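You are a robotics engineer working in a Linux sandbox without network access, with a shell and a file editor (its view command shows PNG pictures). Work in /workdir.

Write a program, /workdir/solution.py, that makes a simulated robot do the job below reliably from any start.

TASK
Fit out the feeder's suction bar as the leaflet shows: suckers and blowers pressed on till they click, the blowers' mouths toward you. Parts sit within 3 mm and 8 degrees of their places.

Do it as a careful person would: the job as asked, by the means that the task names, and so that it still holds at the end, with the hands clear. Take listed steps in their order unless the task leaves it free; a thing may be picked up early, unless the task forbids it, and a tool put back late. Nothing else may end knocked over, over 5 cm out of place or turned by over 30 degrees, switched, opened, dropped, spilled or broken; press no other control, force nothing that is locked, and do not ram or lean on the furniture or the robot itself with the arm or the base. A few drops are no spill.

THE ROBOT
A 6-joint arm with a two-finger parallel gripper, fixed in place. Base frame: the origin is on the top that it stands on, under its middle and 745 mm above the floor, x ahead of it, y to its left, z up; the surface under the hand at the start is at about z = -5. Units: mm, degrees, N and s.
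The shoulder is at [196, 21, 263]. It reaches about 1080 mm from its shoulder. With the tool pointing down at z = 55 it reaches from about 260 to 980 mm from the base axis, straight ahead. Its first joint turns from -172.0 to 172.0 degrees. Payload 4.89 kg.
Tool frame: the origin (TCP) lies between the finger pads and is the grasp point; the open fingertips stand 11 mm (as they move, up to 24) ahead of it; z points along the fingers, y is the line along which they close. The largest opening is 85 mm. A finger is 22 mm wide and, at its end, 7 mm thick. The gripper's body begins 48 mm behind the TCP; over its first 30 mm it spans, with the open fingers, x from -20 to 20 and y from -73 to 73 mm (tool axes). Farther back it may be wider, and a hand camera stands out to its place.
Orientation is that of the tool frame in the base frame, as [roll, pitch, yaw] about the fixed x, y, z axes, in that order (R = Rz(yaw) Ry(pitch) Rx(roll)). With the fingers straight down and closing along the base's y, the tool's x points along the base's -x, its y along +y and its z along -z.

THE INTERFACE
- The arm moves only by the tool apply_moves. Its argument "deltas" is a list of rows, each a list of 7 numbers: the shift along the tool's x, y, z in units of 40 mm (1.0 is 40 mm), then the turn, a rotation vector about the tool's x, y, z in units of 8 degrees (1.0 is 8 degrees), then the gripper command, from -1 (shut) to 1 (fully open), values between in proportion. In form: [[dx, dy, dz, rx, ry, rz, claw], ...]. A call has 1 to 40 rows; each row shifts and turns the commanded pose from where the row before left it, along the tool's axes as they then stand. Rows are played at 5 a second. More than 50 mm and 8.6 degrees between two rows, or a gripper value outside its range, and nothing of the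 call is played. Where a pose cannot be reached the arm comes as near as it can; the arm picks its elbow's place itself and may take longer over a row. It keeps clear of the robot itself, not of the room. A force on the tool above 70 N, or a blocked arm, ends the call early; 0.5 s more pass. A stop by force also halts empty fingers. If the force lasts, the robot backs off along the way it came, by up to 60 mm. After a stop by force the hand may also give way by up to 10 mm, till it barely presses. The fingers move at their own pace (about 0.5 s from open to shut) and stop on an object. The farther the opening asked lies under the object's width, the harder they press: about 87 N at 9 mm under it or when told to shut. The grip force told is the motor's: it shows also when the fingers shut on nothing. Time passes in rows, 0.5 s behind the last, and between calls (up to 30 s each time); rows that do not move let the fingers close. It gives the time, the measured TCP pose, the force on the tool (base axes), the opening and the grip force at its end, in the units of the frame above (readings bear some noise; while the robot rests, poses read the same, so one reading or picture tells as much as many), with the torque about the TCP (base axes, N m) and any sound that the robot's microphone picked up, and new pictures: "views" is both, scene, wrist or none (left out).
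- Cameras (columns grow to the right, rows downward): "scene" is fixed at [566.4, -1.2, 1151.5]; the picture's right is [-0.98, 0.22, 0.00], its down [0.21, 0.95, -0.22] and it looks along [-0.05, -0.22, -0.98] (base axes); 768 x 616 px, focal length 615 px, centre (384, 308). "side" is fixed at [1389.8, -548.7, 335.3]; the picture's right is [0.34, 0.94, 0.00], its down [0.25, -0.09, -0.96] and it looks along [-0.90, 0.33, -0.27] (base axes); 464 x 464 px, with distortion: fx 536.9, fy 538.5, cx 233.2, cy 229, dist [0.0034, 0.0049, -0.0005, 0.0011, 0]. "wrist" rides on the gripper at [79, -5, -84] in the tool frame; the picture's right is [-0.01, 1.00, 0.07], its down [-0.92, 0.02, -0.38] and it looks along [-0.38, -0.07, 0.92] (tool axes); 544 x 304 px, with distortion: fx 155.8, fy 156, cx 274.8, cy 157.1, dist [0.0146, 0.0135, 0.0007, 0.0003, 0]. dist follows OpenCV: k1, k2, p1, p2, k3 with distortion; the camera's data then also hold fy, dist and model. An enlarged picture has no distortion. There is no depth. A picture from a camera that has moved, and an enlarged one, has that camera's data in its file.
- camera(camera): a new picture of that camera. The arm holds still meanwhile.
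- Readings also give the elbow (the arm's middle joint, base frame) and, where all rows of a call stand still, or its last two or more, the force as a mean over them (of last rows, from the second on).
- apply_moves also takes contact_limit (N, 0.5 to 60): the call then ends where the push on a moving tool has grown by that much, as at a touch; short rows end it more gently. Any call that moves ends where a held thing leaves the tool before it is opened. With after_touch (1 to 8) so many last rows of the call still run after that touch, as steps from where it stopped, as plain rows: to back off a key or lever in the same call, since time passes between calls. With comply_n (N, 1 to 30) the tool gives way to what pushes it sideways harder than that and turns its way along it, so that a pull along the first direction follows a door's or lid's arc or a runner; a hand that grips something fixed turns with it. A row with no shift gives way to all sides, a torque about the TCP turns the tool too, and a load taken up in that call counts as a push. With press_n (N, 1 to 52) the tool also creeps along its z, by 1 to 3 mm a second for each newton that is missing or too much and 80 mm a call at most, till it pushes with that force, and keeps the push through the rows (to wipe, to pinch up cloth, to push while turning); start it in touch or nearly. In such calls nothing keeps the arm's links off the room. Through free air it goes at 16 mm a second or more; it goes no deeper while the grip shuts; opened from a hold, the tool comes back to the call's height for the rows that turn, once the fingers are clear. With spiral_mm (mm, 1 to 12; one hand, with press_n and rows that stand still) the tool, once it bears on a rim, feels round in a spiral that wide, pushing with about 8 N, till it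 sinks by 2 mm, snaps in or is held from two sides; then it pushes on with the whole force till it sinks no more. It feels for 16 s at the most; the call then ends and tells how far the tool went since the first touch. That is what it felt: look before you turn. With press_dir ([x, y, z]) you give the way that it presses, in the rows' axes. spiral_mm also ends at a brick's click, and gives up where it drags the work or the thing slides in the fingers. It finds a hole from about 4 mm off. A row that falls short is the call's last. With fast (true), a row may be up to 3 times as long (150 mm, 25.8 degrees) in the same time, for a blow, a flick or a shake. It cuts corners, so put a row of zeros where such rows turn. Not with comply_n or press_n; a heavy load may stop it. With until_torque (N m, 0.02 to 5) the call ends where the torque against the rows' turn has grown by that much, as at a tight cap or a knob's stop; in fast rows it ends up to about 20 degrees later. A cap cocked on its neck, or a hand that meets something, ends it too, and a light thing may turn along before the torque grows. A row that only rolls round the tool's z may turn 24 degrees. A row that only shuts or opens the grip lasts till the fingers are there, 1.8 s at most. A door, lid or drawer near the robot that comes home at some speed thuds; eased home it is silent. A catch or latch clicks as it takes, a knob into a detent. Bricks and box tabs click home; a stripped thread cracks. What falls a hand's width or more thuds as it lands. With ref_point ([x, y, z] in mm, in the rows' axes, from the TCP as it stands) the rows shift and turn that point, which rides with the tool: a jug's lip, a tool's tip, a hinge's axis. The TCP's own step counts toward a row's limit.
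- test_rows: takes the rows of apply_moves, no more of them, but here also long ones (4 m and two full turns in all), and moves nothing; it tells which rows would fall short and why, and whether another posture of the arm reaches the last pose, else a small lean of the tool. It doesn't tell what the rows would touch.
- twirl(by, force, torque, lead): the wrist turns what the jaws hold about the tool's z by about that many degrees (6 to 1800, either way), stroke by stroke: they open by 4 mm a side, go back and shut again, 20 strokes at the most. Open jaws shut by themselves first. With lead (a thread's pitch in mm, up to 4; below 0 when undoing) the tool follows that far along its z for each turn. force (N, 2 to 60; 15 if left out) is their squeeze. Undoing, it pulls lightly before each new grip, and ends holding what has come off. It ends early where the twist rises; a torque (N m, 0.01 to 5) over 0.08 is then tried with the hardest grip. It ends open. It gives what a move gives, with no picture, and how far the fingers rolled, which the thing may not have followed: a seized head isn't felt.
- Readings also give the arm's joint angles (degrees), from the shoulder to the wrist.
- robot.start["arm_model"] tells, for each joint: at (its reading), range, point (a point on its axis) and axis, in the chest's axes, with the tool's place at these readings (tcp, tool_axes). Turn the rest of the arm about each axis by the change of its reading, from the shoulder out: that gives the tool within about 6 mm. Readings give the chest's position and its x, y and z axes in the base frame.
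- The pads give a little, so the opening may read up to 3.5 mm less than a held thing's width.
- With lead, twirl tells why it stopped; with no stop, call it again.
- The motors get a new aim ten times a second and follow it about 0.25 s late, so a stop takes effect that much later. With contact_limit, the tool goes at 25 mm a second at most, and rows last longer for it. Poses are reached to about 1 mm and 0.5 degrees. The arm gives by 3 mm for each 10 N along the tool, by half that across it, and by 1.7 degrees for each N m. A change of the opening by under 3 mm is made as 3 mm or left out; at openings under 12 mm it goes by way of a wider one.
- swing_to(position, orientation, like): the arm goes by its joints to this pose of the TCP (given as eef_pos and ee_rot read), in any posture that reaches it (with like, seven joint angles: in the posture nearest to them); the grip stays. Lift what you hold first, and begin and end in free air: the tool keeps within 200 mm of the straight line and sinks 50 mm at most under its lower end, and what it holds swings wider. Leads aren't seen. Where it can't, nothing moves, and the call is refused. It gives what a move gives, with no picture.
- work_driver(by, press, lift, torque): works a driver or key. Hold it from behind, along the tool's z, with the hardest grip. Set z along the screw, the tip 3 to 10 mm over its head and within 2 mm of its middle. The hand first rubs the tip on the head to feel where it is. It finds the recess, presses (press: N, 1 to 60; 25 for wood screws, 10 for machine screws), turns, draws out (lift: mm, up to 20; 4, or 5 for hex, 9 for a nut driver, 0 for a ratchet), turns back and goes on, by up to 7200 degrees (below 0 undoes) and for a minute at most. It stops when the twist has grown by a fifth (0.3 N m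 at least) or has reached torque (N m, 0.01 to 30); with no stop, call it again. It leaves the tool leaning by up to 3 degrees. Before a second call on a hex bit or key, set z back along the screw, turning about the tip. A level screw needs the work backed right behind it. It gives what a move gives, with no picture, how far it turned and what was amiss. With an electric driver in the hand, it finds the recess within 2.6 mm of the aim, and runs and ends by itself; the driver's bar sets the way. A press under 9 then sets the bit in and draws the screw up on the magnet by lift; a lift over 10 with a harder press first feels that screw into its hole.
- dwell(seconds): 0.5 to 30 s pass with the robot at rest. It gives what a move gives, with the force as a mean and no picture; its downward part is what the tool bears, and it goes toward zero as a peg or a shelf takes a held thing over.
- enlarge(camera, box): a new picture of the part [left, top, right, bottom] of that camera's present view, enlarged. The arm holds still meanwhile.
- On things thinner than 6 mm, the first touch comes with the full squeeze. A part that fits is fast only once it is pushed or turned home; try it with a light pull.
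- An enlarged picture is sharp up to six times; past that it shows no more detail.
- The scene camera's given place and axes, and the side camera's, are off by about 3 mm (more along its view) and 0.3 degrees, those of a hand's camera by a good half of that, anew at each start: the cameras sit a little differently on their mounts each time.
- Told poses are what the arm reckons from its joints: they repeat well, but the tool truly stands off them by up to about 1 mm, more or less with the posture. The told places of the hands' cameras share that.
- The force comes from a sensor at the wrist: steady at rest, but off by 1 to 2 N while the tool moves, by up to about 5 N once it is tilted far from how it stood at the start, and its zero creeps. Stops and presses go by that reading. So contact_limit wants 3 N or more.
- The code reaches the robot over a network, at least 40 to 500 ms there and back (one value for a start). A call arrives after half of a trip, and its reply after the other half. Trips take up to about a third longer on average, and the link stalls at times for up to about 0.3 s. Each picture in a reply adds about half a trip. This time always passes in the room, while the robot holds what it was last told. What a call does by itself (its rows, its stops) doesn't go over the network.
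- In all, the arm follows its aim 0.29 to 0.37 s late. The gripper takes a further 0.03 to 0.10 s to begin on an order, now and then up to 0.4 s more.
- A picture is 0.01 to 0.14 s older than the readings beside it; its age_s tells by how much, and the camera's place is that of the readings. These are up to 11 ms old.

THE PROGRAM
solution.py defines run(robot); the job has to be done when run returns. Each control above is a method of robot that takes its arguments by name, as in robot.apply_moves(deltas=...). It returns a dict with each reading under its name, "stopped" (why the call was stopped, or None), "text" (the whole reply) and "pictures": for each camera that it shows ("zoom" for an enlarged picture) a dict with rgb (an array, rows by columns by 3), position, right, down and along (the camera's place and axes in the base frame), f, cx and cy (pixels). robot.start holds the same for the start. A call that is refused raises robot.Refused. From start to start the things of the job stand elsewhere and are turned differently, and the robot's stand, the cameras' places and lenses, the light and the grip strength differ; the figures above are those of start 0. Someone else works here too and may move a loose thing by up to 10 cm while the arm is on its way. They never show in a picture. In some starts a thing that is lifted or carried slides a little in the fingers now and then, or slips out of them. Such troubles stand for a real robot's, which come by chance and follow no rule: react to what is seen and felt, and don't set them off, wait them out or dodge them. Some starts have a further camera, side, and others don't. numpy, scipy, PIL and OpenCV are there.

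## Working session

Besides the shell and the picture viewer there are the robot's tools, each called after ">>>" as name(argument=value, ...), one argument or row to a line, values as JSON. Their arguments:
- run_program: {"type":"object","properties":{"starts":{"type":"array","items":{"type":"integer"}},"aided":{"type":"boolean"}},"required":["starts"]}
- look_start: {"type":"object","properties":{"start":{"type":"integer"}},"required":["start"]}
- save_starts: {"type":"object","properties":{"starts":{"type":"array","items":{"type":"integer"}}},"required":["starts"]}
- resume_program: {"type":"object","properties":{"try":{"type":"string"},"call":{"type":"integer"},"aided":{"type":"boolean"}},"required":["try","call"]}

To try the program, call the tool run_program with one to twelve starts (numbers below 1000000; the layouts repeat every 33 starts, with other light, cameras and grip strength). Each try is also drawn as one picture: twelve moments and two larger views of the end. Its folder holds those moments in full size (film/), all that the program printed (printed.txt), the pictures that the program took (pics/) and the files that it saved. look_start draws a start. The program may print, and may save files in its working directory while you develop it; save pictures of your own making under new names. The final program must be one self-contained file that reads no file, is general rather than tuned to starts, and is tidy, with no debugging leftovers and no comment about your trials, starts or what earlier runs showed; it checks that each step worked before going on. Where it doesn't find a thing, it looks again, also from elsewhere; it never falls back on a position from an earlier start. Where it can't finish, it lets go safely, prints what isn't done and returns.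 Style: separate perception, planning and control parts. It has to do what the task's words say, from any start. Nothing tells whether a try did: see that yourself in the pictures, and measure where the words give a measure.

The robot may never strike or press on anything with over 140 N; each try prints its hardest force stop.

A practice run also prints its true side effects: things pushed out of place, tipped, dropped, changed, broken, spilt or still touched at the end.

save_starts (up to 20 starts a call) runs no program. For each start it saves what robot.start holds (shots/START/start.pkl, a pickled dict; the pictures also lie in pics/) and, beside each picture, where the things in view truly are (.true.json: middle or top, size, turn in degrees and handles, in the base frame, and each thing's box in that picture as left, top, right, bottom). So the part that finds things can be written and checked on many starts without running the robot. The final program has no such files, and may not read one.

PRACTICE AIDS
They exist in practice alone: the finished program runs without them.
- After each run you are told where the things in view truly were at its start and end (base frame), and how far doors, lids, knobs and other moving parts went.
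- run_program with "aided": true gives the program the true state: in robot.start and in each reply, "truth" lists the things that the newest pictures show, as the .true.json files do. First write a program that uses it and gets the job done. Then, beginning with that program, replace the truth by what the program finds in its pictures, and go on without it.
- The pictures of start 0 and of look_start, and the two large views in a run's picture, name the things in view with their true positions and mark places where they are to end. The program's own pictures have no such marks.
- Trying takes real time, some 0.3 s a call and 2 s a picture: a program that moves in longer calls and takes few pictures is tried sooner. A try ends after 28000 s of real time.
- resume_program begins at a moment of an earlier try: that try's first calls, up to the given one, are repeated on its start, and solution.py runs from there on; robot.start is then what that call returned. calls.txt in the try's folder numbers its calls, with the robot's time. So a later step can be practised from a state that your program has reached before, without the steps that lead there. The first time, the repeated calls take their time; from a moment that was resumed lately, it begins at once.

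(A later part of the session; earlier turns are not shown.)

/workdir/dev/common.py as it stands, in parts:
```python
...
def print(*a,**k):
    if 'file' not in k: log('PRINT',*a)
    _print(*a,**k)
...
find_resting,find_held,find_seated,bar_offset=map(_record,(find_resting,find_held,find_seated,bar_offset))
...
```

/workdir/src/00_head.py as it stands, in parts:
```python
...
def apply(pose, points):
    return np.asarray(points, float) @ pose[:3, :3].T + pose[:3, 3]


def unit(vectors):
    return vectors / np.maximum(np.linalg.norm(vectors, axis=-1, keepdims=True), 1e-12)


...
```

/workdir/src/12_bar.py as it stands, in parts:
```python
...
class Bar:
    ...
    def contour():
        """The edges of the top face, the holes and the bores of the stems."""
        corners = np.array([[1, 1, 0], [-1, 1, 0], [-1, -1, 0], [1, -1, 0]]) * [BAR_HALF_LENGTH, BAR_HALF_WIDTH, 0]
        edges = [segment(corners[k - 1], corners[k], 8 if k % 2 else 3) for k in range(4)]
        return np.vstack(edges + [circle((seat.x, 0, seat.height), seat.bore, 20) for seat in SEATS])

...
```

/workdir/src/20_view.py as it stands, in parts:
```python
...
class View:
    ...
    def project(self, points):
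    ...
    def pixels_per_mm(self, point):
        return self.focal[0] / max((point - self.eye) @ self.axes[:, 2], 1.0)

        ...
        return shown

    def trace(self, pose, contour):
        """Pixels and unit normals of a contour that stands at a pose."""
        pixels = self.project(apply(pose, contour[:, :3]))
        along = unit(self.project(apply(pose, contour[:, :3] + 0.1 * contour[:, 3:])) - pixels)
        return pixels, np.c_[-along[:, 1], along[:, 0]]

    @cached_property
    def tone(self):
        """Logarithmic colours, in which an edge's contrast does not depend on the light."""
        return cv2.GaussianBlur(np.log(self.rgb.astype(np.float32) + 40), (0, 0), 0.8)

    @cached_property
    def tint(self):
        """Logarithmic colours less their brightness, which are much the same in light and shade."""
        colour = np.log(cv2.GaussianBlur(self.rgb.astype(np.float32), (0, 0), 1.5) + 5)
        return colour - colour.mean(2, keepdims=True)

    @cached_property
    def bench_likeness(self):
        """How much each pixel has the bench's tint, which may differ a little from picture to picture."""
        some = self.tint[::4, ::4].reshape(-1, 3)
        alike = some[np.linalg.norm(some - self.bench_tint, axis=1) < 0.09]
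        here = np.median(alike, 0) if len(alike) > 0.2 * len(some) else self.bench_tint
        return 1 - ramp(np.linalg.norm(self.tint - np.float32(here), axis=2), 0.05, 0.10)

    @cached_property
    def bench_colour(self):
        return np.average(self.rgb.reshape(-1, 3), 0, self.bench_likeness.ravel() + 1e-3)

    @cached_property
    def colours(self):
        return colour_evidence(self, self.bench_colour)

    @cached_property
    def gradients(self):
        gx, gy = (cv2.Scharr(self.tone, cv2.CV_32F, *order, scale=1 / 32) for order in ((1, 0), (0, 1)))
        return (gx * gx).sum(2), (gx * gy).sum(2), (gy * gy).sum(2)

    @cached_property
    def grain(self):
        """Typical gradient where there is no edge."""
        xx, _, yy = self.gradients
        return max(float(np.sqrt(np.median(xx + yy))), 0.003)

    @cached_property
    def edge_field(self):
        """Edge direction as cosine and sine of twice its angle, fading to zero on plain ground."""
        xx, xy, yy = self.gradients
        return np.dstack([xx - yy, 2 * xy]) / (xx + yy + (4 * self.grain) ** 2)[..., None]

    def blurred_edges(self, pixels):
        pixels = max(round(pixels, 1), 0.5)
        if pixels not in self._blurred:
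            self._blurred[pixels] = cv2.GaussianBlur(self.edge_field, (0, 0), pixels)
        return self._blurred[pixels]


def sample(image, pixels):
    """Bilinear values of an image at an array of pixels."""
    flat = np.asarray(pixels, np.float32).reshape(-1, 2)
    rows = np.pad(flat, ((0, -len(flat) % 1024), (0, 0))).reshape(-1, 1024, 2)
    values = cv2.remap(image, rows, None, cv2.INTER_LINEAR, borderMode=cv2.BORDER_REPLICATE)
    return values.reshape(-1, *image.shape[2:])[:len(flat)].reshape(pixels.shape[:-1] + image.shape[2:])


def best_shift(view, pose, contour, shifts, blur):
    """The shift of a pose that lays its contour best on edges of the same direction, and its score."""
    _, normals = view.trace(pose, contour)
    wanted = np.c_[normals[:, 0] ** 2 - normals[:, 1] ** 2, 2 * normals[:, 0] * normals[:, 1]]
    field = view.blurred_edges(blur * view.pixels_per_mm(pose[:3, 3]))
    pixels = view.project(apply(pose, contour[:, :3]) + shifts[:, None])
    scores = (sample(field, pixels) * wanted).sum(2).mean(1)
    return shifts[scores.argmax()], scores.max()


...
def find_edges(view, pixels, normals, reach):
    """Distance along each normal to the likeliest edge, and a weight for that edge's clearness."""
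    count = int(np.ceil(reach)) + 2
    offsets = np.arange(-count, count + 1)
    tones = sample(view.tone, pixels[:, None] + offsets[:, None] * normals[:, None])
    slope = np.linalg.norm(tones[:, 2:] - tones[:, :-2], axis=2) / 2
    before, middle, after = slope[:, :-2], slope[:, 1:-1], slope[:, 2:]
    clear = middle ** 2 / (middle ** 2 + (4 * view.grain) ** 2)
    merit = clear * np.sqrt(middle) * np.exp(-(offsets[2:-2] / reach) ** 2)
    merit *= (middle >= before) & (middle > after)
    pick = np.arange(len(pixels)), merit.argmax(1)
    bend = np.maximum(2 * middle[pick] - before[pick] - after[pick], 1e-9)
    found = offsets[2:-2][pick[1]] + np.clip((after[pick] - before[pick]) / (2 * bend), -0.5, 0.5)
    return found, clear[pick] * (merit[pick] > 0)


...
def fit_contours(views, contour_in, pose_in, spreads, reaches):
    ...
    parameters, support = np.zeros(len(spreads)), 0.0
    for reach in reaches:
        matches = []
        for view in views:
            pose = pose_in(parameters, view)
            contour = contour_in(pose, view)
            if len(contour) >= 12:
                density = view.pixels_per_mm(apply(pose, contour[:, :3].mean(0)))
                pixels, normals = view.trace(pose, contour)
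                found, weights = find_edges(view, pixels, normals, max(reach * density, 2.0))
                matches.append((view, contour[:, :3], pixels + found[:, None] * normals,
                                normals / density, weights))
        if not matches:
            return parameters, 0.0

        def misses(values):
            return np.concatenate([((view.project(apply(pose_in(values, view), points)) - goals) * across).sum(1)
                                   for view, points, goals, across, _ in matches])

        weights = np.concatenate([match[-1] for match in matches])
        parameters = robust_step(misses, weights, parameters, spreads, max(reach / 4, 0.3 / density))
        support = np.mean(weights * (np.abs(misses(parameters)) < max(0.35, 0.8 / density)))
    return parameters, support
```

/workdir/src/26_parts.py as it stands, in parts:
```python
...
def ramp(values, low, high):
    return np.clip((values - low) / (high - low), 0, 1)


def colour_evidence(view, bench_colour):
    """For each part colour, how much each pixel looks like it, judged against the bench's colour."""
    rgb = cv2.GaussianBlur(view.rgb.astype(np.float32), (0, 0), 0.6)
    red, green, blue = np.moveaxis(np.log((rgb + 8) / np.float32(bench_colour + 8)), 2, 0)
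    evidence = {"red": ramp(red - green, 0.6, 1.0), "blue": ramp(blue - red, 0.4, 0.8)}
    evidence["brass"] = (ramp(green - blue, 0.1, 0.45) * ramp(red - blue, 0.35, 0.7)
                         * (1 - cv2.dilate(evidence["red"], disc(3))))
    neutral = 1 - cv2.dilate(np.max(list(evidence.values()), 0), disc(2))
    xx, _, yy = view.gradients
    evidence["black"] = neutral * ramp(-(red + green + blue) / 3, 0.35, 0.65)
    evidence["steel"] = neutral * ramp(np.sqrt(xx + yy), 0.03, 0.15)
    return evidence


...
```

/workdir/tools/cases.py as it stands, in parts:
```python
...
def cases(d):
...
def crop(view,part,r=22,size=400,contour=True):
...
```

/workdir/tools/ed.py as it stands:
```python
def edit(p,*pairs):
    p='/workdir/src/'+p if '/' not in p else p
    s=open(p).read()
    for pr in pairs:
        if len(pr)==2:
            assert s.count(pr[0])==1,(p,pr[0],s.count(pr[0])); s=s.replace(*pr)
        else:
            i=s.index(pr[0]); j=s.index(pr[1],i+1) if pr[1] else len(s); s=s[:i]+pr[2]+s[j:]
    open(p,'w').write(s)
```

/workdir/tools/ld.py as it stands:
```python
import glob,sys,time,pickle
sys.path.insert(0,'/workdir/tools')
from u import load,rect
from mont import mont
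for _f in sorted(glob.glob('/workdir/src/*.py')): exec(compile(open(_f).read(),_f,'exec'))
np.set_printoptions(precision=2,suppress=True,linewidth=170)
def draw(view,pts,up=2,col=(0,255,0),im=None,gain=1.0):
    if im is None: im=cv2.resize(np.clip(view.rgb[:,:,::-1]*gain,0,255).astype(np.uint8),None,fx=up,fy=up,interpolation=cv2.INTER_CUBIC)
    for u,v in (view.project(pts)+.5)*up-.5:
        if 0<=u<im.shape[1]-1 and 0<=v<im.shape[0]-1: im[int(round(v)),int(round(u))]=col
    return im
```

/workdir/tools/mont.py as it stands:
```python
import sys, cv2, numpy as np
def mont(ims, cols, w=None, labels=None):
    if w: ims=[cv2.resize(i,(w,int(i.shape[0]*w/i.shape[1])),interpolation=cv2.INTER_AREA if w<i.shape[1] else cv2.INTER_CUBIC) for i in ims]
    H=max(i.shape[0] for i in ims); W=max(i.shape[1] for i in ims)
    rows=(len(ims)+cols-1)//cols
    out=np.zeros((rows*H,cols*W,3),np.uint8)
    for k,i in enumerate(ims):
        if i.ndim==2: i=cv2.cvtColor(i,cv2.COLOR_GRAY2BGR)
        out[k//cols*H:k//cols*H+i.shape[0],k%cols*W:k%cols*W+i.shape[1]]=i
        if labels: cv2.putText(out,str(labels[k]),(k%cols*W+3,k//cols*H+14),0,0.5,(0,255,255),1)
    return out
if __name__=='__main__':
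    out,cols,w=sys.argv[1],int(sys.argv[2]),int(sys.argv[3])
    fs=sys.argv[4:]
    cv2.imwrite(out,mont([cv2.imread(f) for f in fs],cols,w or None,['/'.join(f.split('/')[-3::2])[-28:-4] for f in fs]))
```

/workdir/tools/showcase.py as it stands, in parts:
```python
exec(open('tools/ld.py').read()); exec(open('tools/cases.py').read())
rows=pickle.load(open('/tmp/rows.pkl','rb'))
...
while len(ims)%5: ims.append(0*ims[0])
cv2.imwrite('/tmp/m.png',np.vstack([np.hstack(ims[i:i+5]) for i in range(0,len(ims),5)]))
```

>>> run_program(
  starts=[0,5,12,35],
  aided=true,
)

```text
start 0: the program ran to its end; ended at 296 s after 196 calls; force stops 0; side effects: sb lift sucker0 on the floor; sb lift sleeve1 was dropped, not set down; picture: runs/014_start0/film.png
truly, at the start (base frame, mm): long brass sleeve middle [531.0, -80.0, 8.0], turned -132.0 degrees; short steel sleeve middle [798.0, -338.0, 3.0], turned -162.0 degrees; long brass sleeve middle [112.0, -311.0, 8.0], turned 65.0 degrees; short steel sleeve middle [934.0, -396.0, 3.0], turned -165.0 degrees; big black sucker middle [629.0, -336.0, 6.0], turned -65.0 degrees; small blue sucker middle [488.0, -339.0, 6.0], turned 119.0 degrees; red blower middle [541.0, -192.0, 4.0], turned -31.0 degrees; big black sucker middle [336.0, -355.0, 6.0], turned 108.0 degrees; small blue sucker middle [366.0, -296.0, 6.0], turned -114.0 degrees; red blower middle [471.0, -104.0, 4.0], turned -9.0 degrees; drilled block middle [261.0, -407.0, 4.0], turned 148.0 degrees; feeder spares pack middle [77.0, -571.0, 25.0], turned -179.0 degrees
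truly, at the end (base frame, mm): long brass sleeve middle [521.0, -86.0, 8.0], turned -123.0 degrees; short steel sleeve middle [498.0, 27.0, 3.0], turned -123.0 degrees; long brass sleeve middle [305.0, -569.0, 6.0], turned 120.0 degrees; short steel sleeve middle [909.0, -392.0, 3.0], turned -179.0 degrees; big black sucker middle [197.0, 1087.0, -730.0], turned -47.0 degrees; small blue sucker middle [506.0, -391.0, 6.0], turned 101.0 degrees; red blower middle [541.0, -192.0, 4.0], turned -31.0 degrees; big black sucker middle [446.0, -408.0, 6.0], turned 66.0 degrees; small blue sucker middle [603.0, 63.0, 6.0], turned -50.0 degrees; red blower middle [391.0, -195.0, 4.0], turned 93.0 degrees; drilled block middle [261.0, -407.0, 4.0], turned 148.0 degrees; spray bottle middle [791.0, -96.0, 130.0], turned 10.0 degrees

start 5: the program ran to its end; ended at 302 s after 196 calls; force stops 0; side effects: sb push sleeve1 was dropped, not set down; picture: runs/014_start5/film.png
truly, at the start (base frame, mm): long brass sleeve middle [106.0, -372.0, 5.0], turned 165.0 degrees; short steel sleeve middle [634.0, -462.0, 0.0], turned 75.0 degrees; long brass sleeve middle [755.0, -490.0, 5.0], turned -169.0 degrees; short steel sleeve middle [402.0, -274.0, 0.0], turned 51.0 degrees; big black sucker middle [222.0, -307.0, 3.0], turned 175.0 degrees; small blue sucker middle [571.0, -616.0, 3.0], turned -133.0 degrees; red blower middle [678.0, -221.0, 1.0], turned -29.0 degrees; big black sucker middle [385.0, -180.0, 3.0], turned -82.0 degrees; small blue sucker middle [481.0, -462.0, 3.0], turned 173.0 degrees; red blower middle [604.0, -438.0, 1.0], turned 141.0 degrees; leaflet middle [443.0, 5.0, 116.0], turned -9.0 degrees; drilled block middle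 [814.0, -280.0, 1.0], turned -47.0 degrees; feeder spares pack middle [950.0, -84.0, 21.0], turned 15.0 degrees
truly, at the end (base frame, mm): long brass sleeve middle [96.0, -433.0, 5.0], turned 164.0 degrees; short steel sleeve middle [329.0, -567.0, 1.0], turned 25.0 degrees; long brass sleeve middle [596.0, -157.0, 3.0], turned -61.0 degrees; short steel sleeve middle [206.0, -580.0, 0.0], turned 39.0 degrees; big black sucker middle [220.0, -335.0, 7.0], turned -132.0 degrees; small blue sucker middle [700.0, -561.0, 4.0], turned -109.0 degrees; red blower middle [662.0, -548.0, 1.0], turned 32.0 degrees; big black sucker middle [390.0, -378.0, 7.0], turned -52.0 degrees; small blue sucker middle [410.0, -363.0, 4.0], turned -58.0 degrees; red blower middle [604.0, -438.0, 1.0], turned 141.0 degrees; drilled block middle [814.0, -280.0, 1.0], turned -47.0 degrees; leaflet middle [443.0, 5.0, 116.0], turned -9.0 degrees

start 12: the program ran to its end; ended at 375 s after 184 calls; force stops 0; side effects: sb push sucker1 was dropped, not set down; picture: runs/014_start12/film.png
truly, at the start (base frame, mm): long brass sleeve middle [1004.0, -38.0, 3.0], turned 165.0 degrees; short steel sleeve middle [731.0, 51.0, -1.0], turned -21.0 degrees; long brass sleeve middle [364.0, -125.0, 3.0], turned 113.0 degrees; short steel sleeve middle [231.0, -285.0, -1.0], turned -90.0 degrees; big black sucker middle [960.0, 54.0, 1.0], turned -42.0 degrees; small blue sucker middle [479.0, -247.0, 1.0], turned 153.0 degrees; red blower middle [845.0, 41.0, -1.0], turned -79.0 degrees; big black sucker middle [737.0, -118.0, 1.0], turned -174.0 degrees; small blue sucker middle [504.0, -178.0, 1.0], turned -169.0 degrees; red blower middle [593.0, 8.0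, -1.0], turned 5.0 degrees; leaflet middle [617.0, 195.0, 120.0], turned 19.0 degrees; drier bottle middle [309.0, 35.0, 102.0], turned -11.0 degrees; drilled block middle [837.0, 93.0, 0.0], turned 14.0 degrees
truly, at the end (base frame, mm): long brass sleeve middle [618.0, -192.0, 3.0], turned 134.0 degrees; short steel sleeve middle [423.0, -362.0, -1.0], turned -70.0 degrees; long brass sleeve middle [330.0, -372.0, 1.0], turned 150.0 degrees; short steel sleeve middle [238.0, -220.0, 0.0], turned -2.0 degrees; big black sucker middle [782.0, -136.0, 5.0], turned -177.0 degrees; small blue sucker middle [510.0, -269.0, 1.0], turned 138.0 degrees; red blower middle [946.0, 86.0, 0.0], turned -95.0 degrees; big black sucker middle [824.0, -119.0, 1.0], turned 106.0 degrees; small blue sucker middle [354.0, -275.0, 3.0], turned 132.0 degrees; red blower middle [593.0, 8.0, -1.0], turned 5.0 degrees; leaflet middle [617.0, 195.0, 120.0], turned 19.0 degrees; drier bottle middle [309.0, 35.0, 102.0], turned -11.0 degrees; drilled block middle [837.0, 93.0, 0.0], turned 14.0 degrees

start 35: the program ran to its end; ended at 328 s after 171 calls; force stops 0; side effects: sb lift sucker0 was dropped, not set down; picture: runs/014_start35/film.png
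truly, at the start (base frame, mm): long brass sleeve middle [446.0, -590.0, 9.0], turned 73.0 degrees; short steel sleeve middle [109.0, -411.0, 4.0], turned 69.0 degrees; long brass sleeve middle [593.0, -514.0, 9.0], turned 150.0 degrees; short steel sleeve middle [108.0, -546.0, 4.0], turned 30.0 degrees; big black sucker middle [217.0, -624.0, 7.0], turned 54.0 degrees; small blue sucker middle [322.0, -479.0, 7.0], turned -66.0 degrees; red blower middle [280.0, -359.0, 5.0], turned 56.0 degrees; big black sucker middle [497.0, -689.0, 7.0], turned -61.0 degrees; small blue sucker middle [169.0, -564.0, 7.0], turned -153.0 degrees; red blower middle [293.0, -274.0, 5.0], turned -98.0 degrees; leather ink dabber middle [473.0, -419.0, 46.0], turned 96.0 degrees; fountain additive bottle middle [761.0, -566.0, 147.0], turned 140.0 degrees
truly, at the end (base frame, mm): long brass sleeve middle [526.0, -523.0, 7.0], turned -38.0 degrees; short steel sleeve middle [109.0, -411.0, 4.0], turned 69.0 degrees; long brass sleeve middle [637.0, -559.0, 9.0], turned 151.0 degrees; short steel sleeve middle [108.0, -546.0, 4.0], turned 30.0 degrees; big black sucker middle [159.0, -325.0, 10.0], turned 162.0 degrees; small blue sucker middle [316.0, -458.0, 8.0], turned 37.0 degrees; red blower middle [280.0, -359.0, 5.0], turned 56.0 degrees; big black sucker middle [642.0, -636.0, 10.0], turned 68.0 degrees; small blue sucker middle [169.0, -564.0, 7.0], turned -153.0 degrees; red blower middle [358.0, -265.0, 5.0], turned -7.0 degrees; leather ink dabber middle [473.0, -419.0, 46.0], turned 96.0 degrees; fountain additive bottle middle [761.0, -566.0, 147.0], turned 140.0 degrees
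```

```bash
cd /workdir && grep -h "setback\|skipped\|'name'" runs/014_*/log.txt | cut -c1-150 | sed "s/'size.*'yaw'/yaw/; s/, 'foot.*//"; ls runs/014_*/dump*; cat > /tmp/a7.py <<'E'
exec(open('tools/ld.py').read()); exec(open('tools/cases.py').read())
ims=[]
def truth_of(T,kind,spot):
    ts=[t for t in T if t['name']==kind.name and np.linalg.norm((spot-t['centre'])[:2])<15]
    return ts[0] if ts else None
stat={}
for d in sorted(glob.glob('runs/014_*')):
  C=cases(d)
  while C:
    name,n,view,a,T=C.pop(0)
    if name!='dropped': continue
    t=truth_of(T,a[0],a[1])
    if t is None or a[0].has_mouth: continue
    p,m=find_resting(view,*a)
    if p is None: print('none'); continue
    e=np.linalg.norm((p.middle-t['centre'])[:2]); ok=abs(p.tilt-t['tilt'])<12 or (a[0].reversible and abs(180-p.tilt-t['tilt'])<12)
    stat.setdefault((a[0].colour,t['tilt']),[]).append('%.2f/%.0f%s'%(m,e,'' if ok else '!'))
    if t['tilt']==180 and a[0].reversible: continue
    if a[0].colour in sys.argv[1:]:
        im=crop(view,p,a[0].spread*1.7+3,200); cv2.putText(im,'%.2f t%.0f/%d e%.0f'%(m,p.tilt,t['tilt'],e),(3,15),0,.5,(0,255,255),1); ims.append(im)
for k in sorted(stat): print(k,' '.join(stat[k]))
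if ims:
  while len(ims)%8: ims.append(0*ims[0])
  cv2.imwrite('/tmp/m.png',np.vstack([np.hstack(ims[i:i+8]) for i in range(0,len(ims),8)]))
E
export OMP_NUM_THREADS=1 OPENBLAS_NUM_THREADS=1; python3 /tmp/a7.py steel brass black blue
```

```text
  135 setback stopped in row 5: the held thing left the tool; the commanded pose is now the measured one
  265 {'name': 'long brass sleeve', 'centre': [305.0, -569.0, 6.0], yaw: 120.0, 'tilt': 90
  276 {'name': 'big black sucker', 'centre': [197.0, 1087.0, -730.0], yaw: -47.0, 'tilt': 60
  276 {'name': 'red blower', 'centre': [541.0, -192.0, 4.0], yaw: -31.0, 'tilt': 90
  283 {'name': 'big black sucker', 'centre': [446.0, -408.0, 6.0], yaw: 66.0, 'tilt': 180
  289 {'name': 'red blower', 'centre': [391.0, -195.0, 4.0], yaw: 93.0, 'tilt': 90
   18    tour: skipped a pose [ 352.5 -152.8  400. ] [ 361.7 -147.3  399.7]
  306    tour: skipped a pose [ 352.  -153.9  400. ] [ 362.2 -166.1  402.5]
  306 {'name': 'long brass sleeve', 'centre': [330.0, -372.0, 1.0], yaw: 150.0, 'tilt': 90
  313 {'name': 'short steel sleeve', 'centre': [238.0, -220.0, 0.0], yaw: -2.0, 'tilt': 90
  325 {'name': 'big black sucker', 'centre': [782.0, -136.0, 5.0], yaw: -177.0, 'tilt': 60
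  338 {'name': 'red blower', 'centre': [946.0, 86.0, 0.0], yaw: -95.0, 'tilt': 90
  345 {'name': 'big black sucker', 'centre': [824.0, -119.0, 1.0], yaw: 106.0, 'tilt': 180
  353 {'name': 'small blue sucker', 'centre': [354.0, -275.0, 3.0], yaw: 132.0, 'tilt': 69
  362 {'name': 'red blower', 'centre': [593.0, 8.0, -1.0], yaw: 5.0, 'tilt': 90
  131 setback the fingers did not get hold of it
  199 setback there is no clear way for the arm
  201 setback there is no clear way for the arm
  206 setback there is no clear way for the arm
  208 setback there is no clear way for the arm
  251 {'name': 'long brass sleeve', 'centre': [526.0, -523.0, 7.0], yaw: -38.0, 'tilt': 90
  262 {'name': 'big black sucker', 'centre': [159.0, -325.0, 10.0], yaw: 162.0, 'tilt': 60
  280 {'name': 'small blue sucker', 'centre': [316.0, -458.0, 8.0], yaw: 37.0, 'tilt': 69
  291 {'name': 'red blower', 'centre': [280.0, -359.0, 5.0], yaw: 56.0, 'tilt': 90
  302 {'name': 'big black sucker', 'centre': [642.0, -636.0, 10.0], yaw: 68.0, 'tilt': 60
  312 {'name': 'red blower', 'centre': [358.0, -265.0, 5.0], yaw: -7.0, 'tilt': 90
    8    tour: skipped a pose [ 204.2 -296.   400. ] [ 343.3 -309.   418.5]
   73 setback it is not where it was seen
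  244    tour: skipped a pose [ 200.7 -297.7  400. ] [ 234.9 -346.9  425.3]
  244 {'name': 'short steel sleeve', 'centre': [329.0, -567.0, 1.0], yaw: 25.0, 'tilt': 90
  250 {'name': 'long brass sleeve', 'centre': [596.0, -157.0, 3.0], yaw: -61.0, 'tilt': 90
  263 {'name': 'big black sucker', 'centre': [220.0, -335.0, 7.0], yaw: -132.0, 'tilt': 60
  270 {'name': 'small blue sucker', 'centre': [700.0, -561.0, 4.0], yaw: -109.0, 'tilt': 68
  277 {'name': 'red blower', 'centre': [662.0, -548.0, 1.0], yaw: 32.0, 'tilt': 90
  281 {'name': 'big black sucker', 'centre': [390.0, -378.0, 7.0], yaw: -52.0, 'tilt': 26
  288 {'name': 'small blue sucker', 'centre': [410.0, -363.0, 4.0], yaw: -58.0, 'tilt': 68
  297 {'name': 'red blower', 'centre': [604.0, -438.0, 1.0], yaw: 141.0, 'tilt': 90
runs/014_start35/dump1.pkl
runs/014_start35/dump2.pkl
runs/014_start35/dump3.pkl
none
('black', 26) 0.29/1! 0.00/2! 0.14/6!
('black', 60) 0.46/2 0.44/1 0.28/1! 0.16/8 0.41/2 0.44/2 0.41/1 0.41/2 0.46/2 0.34/2 0.25/2 0.62/1 0.29/0 0.55/1 0.30/2! 0.48/0 0.41/0
('black', 180) 0.68/1 0.68/2 0.56/0 0.59/1 0.71/3 0.68/1 0.46/1 0.61/1
('blue', 68) 0.25/1! 0.12/2! 0.42/1 0.38/1 0.43/0 0.00/20! 0.17/1
('blue', 69) 0.50/3 0.23/4! 0.59/0 0.58/1 0.58/1 0.59/2 0.21/5!
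('brass', 90) 0.57/2 0.59/3 0.63/2 0.54/1 0.64/1 0.47/5 0.72/0 0.70/1 0.57/2 0.65/2 0.56/2 0.69/1 0.60/1 0.40/1 0.56/1 0.62/1
('steel', 90) 0.37/7! 0.56/0 0.62/1 0.18/1! 0.37/2! 0.65/1
```

View /tmp/m.png

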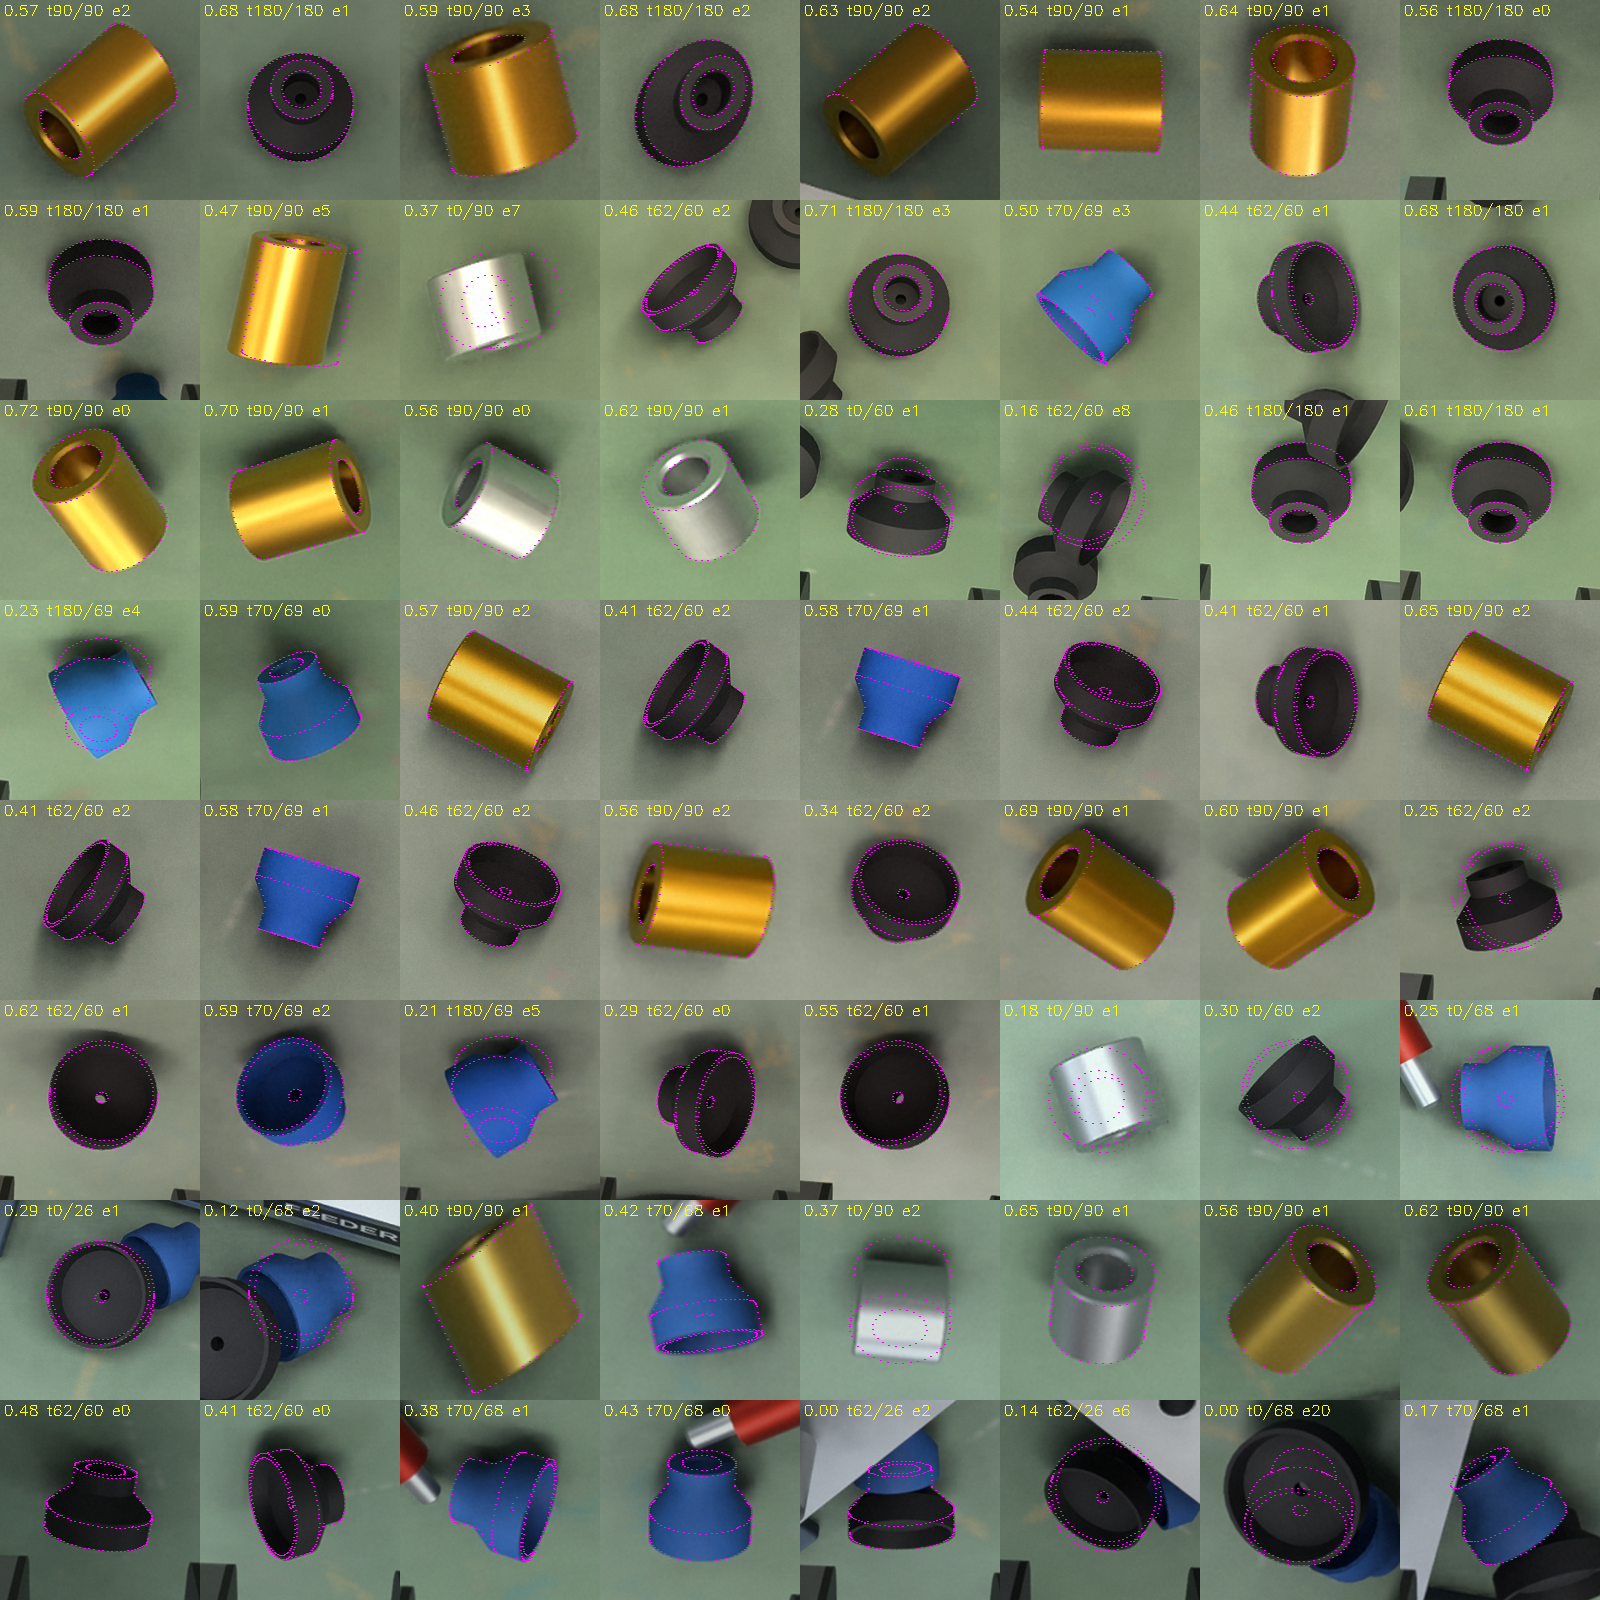

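```bash
cd /workdir && cat > tools/regress.py <<'E'
# usage: regress.py dirs... : accuracy of held / seated / hover fits against truth
exec(open('tools/ld.py').read()); exec(open('tools/cases.py').read())
S={}
for d in sys.argv[1:]:
  C=cases(d)
  while C:
    name,n,view,a,T=C.pop(0)
    if name=='find_resting':
        if view.size[0]!=544 or view.pixels_per_mm(a[1])<2.5 or np.linalg.norm(view.eye-a[1])>230: continue
    elif name not in('find_held','find_seated'): continue
    if not T: continue
    p,m=globals()[name](view,*a)
    if p is None: continue
    c=apply(p.frame,(8,0,10)) if p.kind.has_mouth else p.middle
    ts=[t for t in T if t['name']==p.kind.name and np.linalg.norm(c-t['centre'])<15]
    if not ts: S.setdefault((name,'absent'),[]).append((m,0,0,d[5:],n)); continue
    e=c-ts[0]['centre']
    S.setdefault((name,p.kind.colour),[]).append((m,np.linalg.norm(e[:2]),abs(e[2]),d[5:],n))
for k in sorted(S):
    A=np.array([s[:3] for s in S[k]]); w=min(S[k]); b=max(S[k],key=lambda s:s[1]+s[2])
    print(k,len(A),'merit min %.2f med %.2f max %.2f'%(A[:,0].min(),np.median(A[:,0]),A[:,0].max()),'xy mean %.2f max %.1f z mean %.2f max %.1f'%(A[:,1].mean(),A[:,1].max(),A[:,2].mean(),A[:,2].max()),w[3:],b[3:])
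E
export OMP_NUM_THREADS=1 OPENBLAS_NUM_THREADS=1; python3 tools/regress.py runs/013_start{1,2,6,7}
python3 - <<'E'
exec(open('/workdir/tools/ed.py').read())
edit('20_view.py',
('''    @cached_property
    def gradients''','''    def blurred_edges''','''    @cached_property
    def slope(self):
        xx, _, yy = gradient_tensor(self.tone)
        return np.sqrt(xx + yy)

    @cached_property
    def detail(self):
        """The tone without its gentle changes, such as shadows and sheen."""
        return self.tone - cv2.GaussianBlur(self.tone, (0, 0), 4)

    @cached_property
    def gradients(self):
        return gradient_tensor(self.detail)

    @cached_property
    def grain(self):
        """Typical gradient where there is no edge."""
        xx, _, yy = self.gradients
        return max(float(np.sqrt(np.median(xx + yy))), 0.003)

    @cached_property
    def edge_field(self):
        """Edge direction as cosine and sine of twice its angle, fading to zero on plain ground."""
        xx, xy, yy = self.gradients
        return np.dstack([xx - yy, 2 * xy]) * (self.clearness / (xx + yy + 1e-9))[..., None]

    @cached_property
    def sharp_slope(self):
        xx, _, yy = self.gradients
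        return np.minimum(np.sqrt(xx + yy), self.slope)

    @cached_property
    def clearness(self):
        return self.sharp_slope ** 2 / (self.sharp_slope ** 2 + (3 * self.grain) ** 2)

'''),
('def sample(','''def gradient_tensor(image):
    gx, gy = (cv2.Scharr(image, cv2.CV_32F, *order, scale=1 / 32) for order in ((1, 0), (0, 1)))
    return (gx * gx).sum(2), (gx * gy).sum(2), (gy * gy).sum(2)


def doubled(normals):
    """Cosine and sine of twice the angle of some unit vectors."""
    return np.c_[normals[:, 0] ** 2 - normals[:, 1] ** 2, 2 * normals[:, 0] * normals[:, 1]]


def sample('''),
('''    wanted = np.c_[normals[:, 0] ** 2 - normals[:, 1] ** 2, 2 * normals[:, 0] * normals[:, 1]]
    field''','''    wanted = doubled(normals) * (shares / shares.sum())[:, None]
    field'''),
('    _, normals = view.trace','    _, normals, shares = view.trace'),
('.sum(2).mean(1)','.sum((1, 2))'),
('''        """Pixels and unit normals''','''    @cached_property
    def tone''','''        """Pixels and unit normals of a contour that stands at a pose, and how long each piece appears."""
        pixels = self.project(apply(pose, contour[:, :3]))
        along = self.project(apply(pose, contour[:, :3] + 0.1 * contour[:, 3:])) - pixels
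        return pixels, unit(np.c_[-along[:, 1], along[:, 0]]), np.linalg.norm(along, axis=1)

'''),
('''    tones = sample(view.tone, pixels[:, None] + offsets[:, None] * normals[:, None])
''','''    across = pixels[:, None] + offsets[:, None] * normals[:, None]
    tones, field = sample(view.tone, across), sample(view.edge_field, across[:, 2:-2])
'''),
('''    clear = middle ** 2 / (middle ** 2 + (4 * view.grain) ** 2)
''','''    clear = np.linalg.norm(field, axis=2) * ramp((unit(field) * doubled(normals)[:, None]).sum(2), 0.4, 0.8)
'''),
('pixels, normals = view.trace(pose, contour)','pixels, normals, lengths = view.trace(pose, contour)'),
('normals / density, weights))','normals / density, weights, lengths))'),
('across, _ in matches','across, *_ in matches'),
('weights = np.concatenate([match[-1] for match in matches])','weights, lengths = (np.concatenate([match[k] for match in matches]) for k in (-2, -1))'),
('np.mean(weights * (np.abs(misses(parameters)) < max(0.35, 0.8 / density)))','np.average(weights * (np.abs(misses(parameters)) < max(0.35, 0.8 / density)), weights=lengths)'))
edit('24_bench.py',('''    xx, _, yy = view.gradients
    even = cv2.blur(xx + yy, (3, 3)) < max(2.2 * np.median(np.sqrt(xx + yy)[seeds]), 0.012) ** 2''','''    even = cv2.blur(view.slope ** 2, (3, 3)) < max(2.2 * np.median(view.slope[seeds]), 0.012) ** 2'''))
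edit('26_parts.py',('    xx, _, yy = view.gradients\n',''),('ramp(np.sqrt(xx + yy), 0.03','ramp(view.slope, 0.03'))
E
echo; python3 tools/regress.py runs/013_start{1,2,6,7} & python3 /tmp/a7.py > /tmp/o7; wait; cat /tmp/o7
```

```text
('find_held', 'black') 8 merit min 0.46 med 0.58 max 0.87 xy mean 0.68 max 1.0 z mean 0.47 max 1.4 ('013_start2', 38) ('013_start2', 38)
('find_held', 'blue') 7 merit min 0.48 med 0.68 max 0.91 xy mean 0.72 max 1.3 z mean 0.66 max 1.1 ('013_start6', 42) ('013_start7', 51)
('find_held', 'brass') 8 merit min 0.66 med 0.79 max 0.90 xy mean 0.57 max 1.0 z mean 0.27 max 0.7 ('013_start2', 25) ('013_start6', 21)
('find_held', 'red') 6 merit min 0.68 med 0.73 max 0.76 xy mean 0.83 max 1.7 z mean 0.59 max 1.1 ('013_start7', 57) ('013_start6', 53)
('find_held', 'steel') 8 merit min 0.58 med 0.70 max 0.77 xy mean 0.61 max 1.2 z mean 0.52 max 0.9 ('013_start2', 28) ('013_start6', 27)
('find_resting', 'absent') 7 merit min 0.00 med 0.00 max 0.06 xy mean 0.00 max 0.0 z mean 0.00 max 0.0 ('013_start1', 48) ('013_start1', 48)
('find_resting', 'black') 8 merit min 0.58 med 0.90 max 0.98 xy mean 0.62 max 0.9 z mean 0.37 max 0.6 ('013_start7', 46) ('013_start7', 34)
('find_resting', 'blue') 16 merit min 0.26 med 0.74 max 0.97 xy mean 1.51 max 2.7 z mean 1.57 max 3.1 ('013_start1', 179) ('013_start1', 100)
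('find_resting', 'brass') 8 merit min 0.65 med 0.78 max 0.88 xy mean 0.89 max 1.8 z mean 0.37 max 0.5 ('013_start2', 21) ('013_start1', 22)
('find_resting', 'red') 11 merit min 0.53 med 0.71 max 0.86 xy mean 0.41 max 0.8 z mean 0.37 max 0.4 ('013_start7', 56) ('013_start6', 51)
('find_resting', 'steel') 10 merit min 0.61 med 0.75 max 0.87 xy mean 0.60 max 1.2 z mean 0.20 max 0.3 ('013_start1', 19) ('013_start6', 26)
('find_seated', 'black') 16 merit min 0.65 med 0.92 max 0.97 xy mean 0.46 max 0.9 z mean 0.57 max 1.5 ('013_start7', 48) ('013_start7', 36)
('find_seated', 'blue') 12 merit min 0.80 med 0.94 max 0.98 xy mean 0.41 max 0.6 z mean 0.31 max 0.5 ('013_start2', 47) ('013_start7', 55)
('find_seated', 'brass') 8 merit min 0.63 med 0.73 max 0.83 xy mean 0.74 max 1.3 z mean 0.48 max 1.4 ('013_start7', 27) ('013_start1', 24)
('find_seated', 'red') 13 merit min 0.61 med 0.73 max 0.93 xy mean 1.01 max 7.1 z mean 0.84 max 2.2 ('013_start6', 61) ('013_start7', 58)
('find_seated', 'steel') 10 merit min 0.36 med 0.66 max 0.73 xy mean 0.63 max 1.2 z mean 1.67 max 8.5 ('013_start6', 28) ('013_start6', 28)

('find_held', 'black') 8 merit min 0.44 med 0.58 max 0.87 xy mean 0.68 max 1.0 z mean 0.46 max 1.4 ('013_start2', 38) ('013_start2', 38)
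('find_held', 'blue') 7 merit min 0.42 med 0.66 max 0.83 xy mean 0.73 max 1.3 z mean 0.66 max 1.1 ('013_start6', 42) ('013_start7', 51)
('find_held', 'brass') 8 merit min 0.63 med 0.73 max 0.83 xy mean 0.57 max 1.0 z mean 0.27 max 0.7 ('013_start2', 25) ('013_start6', 21)
('find_held', 'red') 6 merit min 0.56 med 0.67 max 0.71 xy mean 0.85 max 1.8 z mean 0.62 max 1.1 ('013_start6', 60) ('013_start6', 53)
('find_held', 'steel') 8 merit min 0.52 med 0.64 max 0.74 xy mean 0.59 max 1.2 z mean 0.52 max 0.9 ('013_start2', 28) ('013_start6', 27)
('find_resting', 'absent') 7 merit min 0.00 med 0.00 max 0.05 xy mean 0.00 max 0.0 z mean 0.00 max 0.0 ('013_start1', 48) ('013_start1', 48)
('find_resting', 'black') 8 merit min 0.54 med 0.86 max 0.95 xy mean 0.61 max 0.9 z mean 0.37 max 0.6 ('013_start7', 46) ('013_start7', 34)
('find_resting', 'blue') 16 merit min 0.20 med 0.72 max 0.97 xy mean 1.51 max 2.7 z mean 1.57 max 3.1 ('013_start1', 77) ('013_start1', 179)
('find_resting', 'brass') 8 merit min 0.66 med 0.82 max 0.87 xy mean 0.89 max 1.8 z mean 0.37 max 0.5 ('013_start2', 21) ('013_start1', 22)
('find_resting', 'red') 11 merit min 0.53 med 0.64 max 0.79 xy mean 0.43 max 0.8 z mean 0.37 max 0.4 ('013_start2', 55) ('013_start6', 51)
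('find_resting', 'steel') 10 merit min 0.61 med 0.72 max 0.84 xy mean 0.61 max 1.2 z mean 0.20 max 0.3 ('013_start1', 19) ('013_start6', 26)
('find_seated', 'black') 16 merit min 0.40 med 0.87 max 0.96 xy mean 0.51 max 0.9 z mean 0.67 max 1.6 ('013_start6', 40) ('013_start7', 36)
('find_seated', 'blue') 12 merit min 0.76 med 0.92 max 0.97 xy mean 0.41 max 0.6 z mean 0.33 max 0.5 ('013_start2', 47) ('013_start2', 44)
('find_seated', 'brass') 8 merit min 0.60 med 0.67 max 0.74 xy mean 0.73 max 1.3 z mean 0.49 max 1.4 ('013_start7', 27) ('013_start1', 24)
('find_seated', 'red') 13 merit min 0.54 med 0.65 max 0.86 xy mean 0.50 max 1.1 z mean 0.75 max 2.4 ('013_start7', 58) ('013_start6', 63)
('find_seated', 'steel') 10 merit min 0.49 med 0.59 max 0.65 xy mean 0.62 max 1.2 z mean 1.38 max 5.5 ('013_start2', 29) ('013_start6', 28)
none
('black', 26) 0.29/1! 0.00/2! 0.10/5!
('black', 60) 0.43/2 0.43/1 0.29/0 0.09/9! 0.39/2 0.38/2 0.39/1 0.39/2 0.40/2 0.32/2 0.48/2 0.55/1 0.28/0 0.49/1 0.32/2 0.45/0 0.39/0
('black', 180) 0.67/1 0.67/2 0.55/0 0.56/1 0.68/3 0.67/1 0.42/1 0.57/1
('blue', 68) 0.37/0 0.03/6! 0.35/1 0.38/1 0.36/0 0.00/20! 0.15/1
('blue', 69) 0.44/3 0.45/1 0.52/0 0.52/1 0.52/1 0.57/2 0.45/2
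('brass', 90) 0.52/2 0.58/3 0.60/2 0.55/1 0.63/1 0.64/3 0.70/0 0.69/1 0.52/2 0.54/2 0.51/2 0.63/1 0.57/1 0.40/1 0.54/1 0.60/1
('steel', 90) 0.45/4 0.51/0 0.61/1 0.43/1 0.36/1 0.62/1
```

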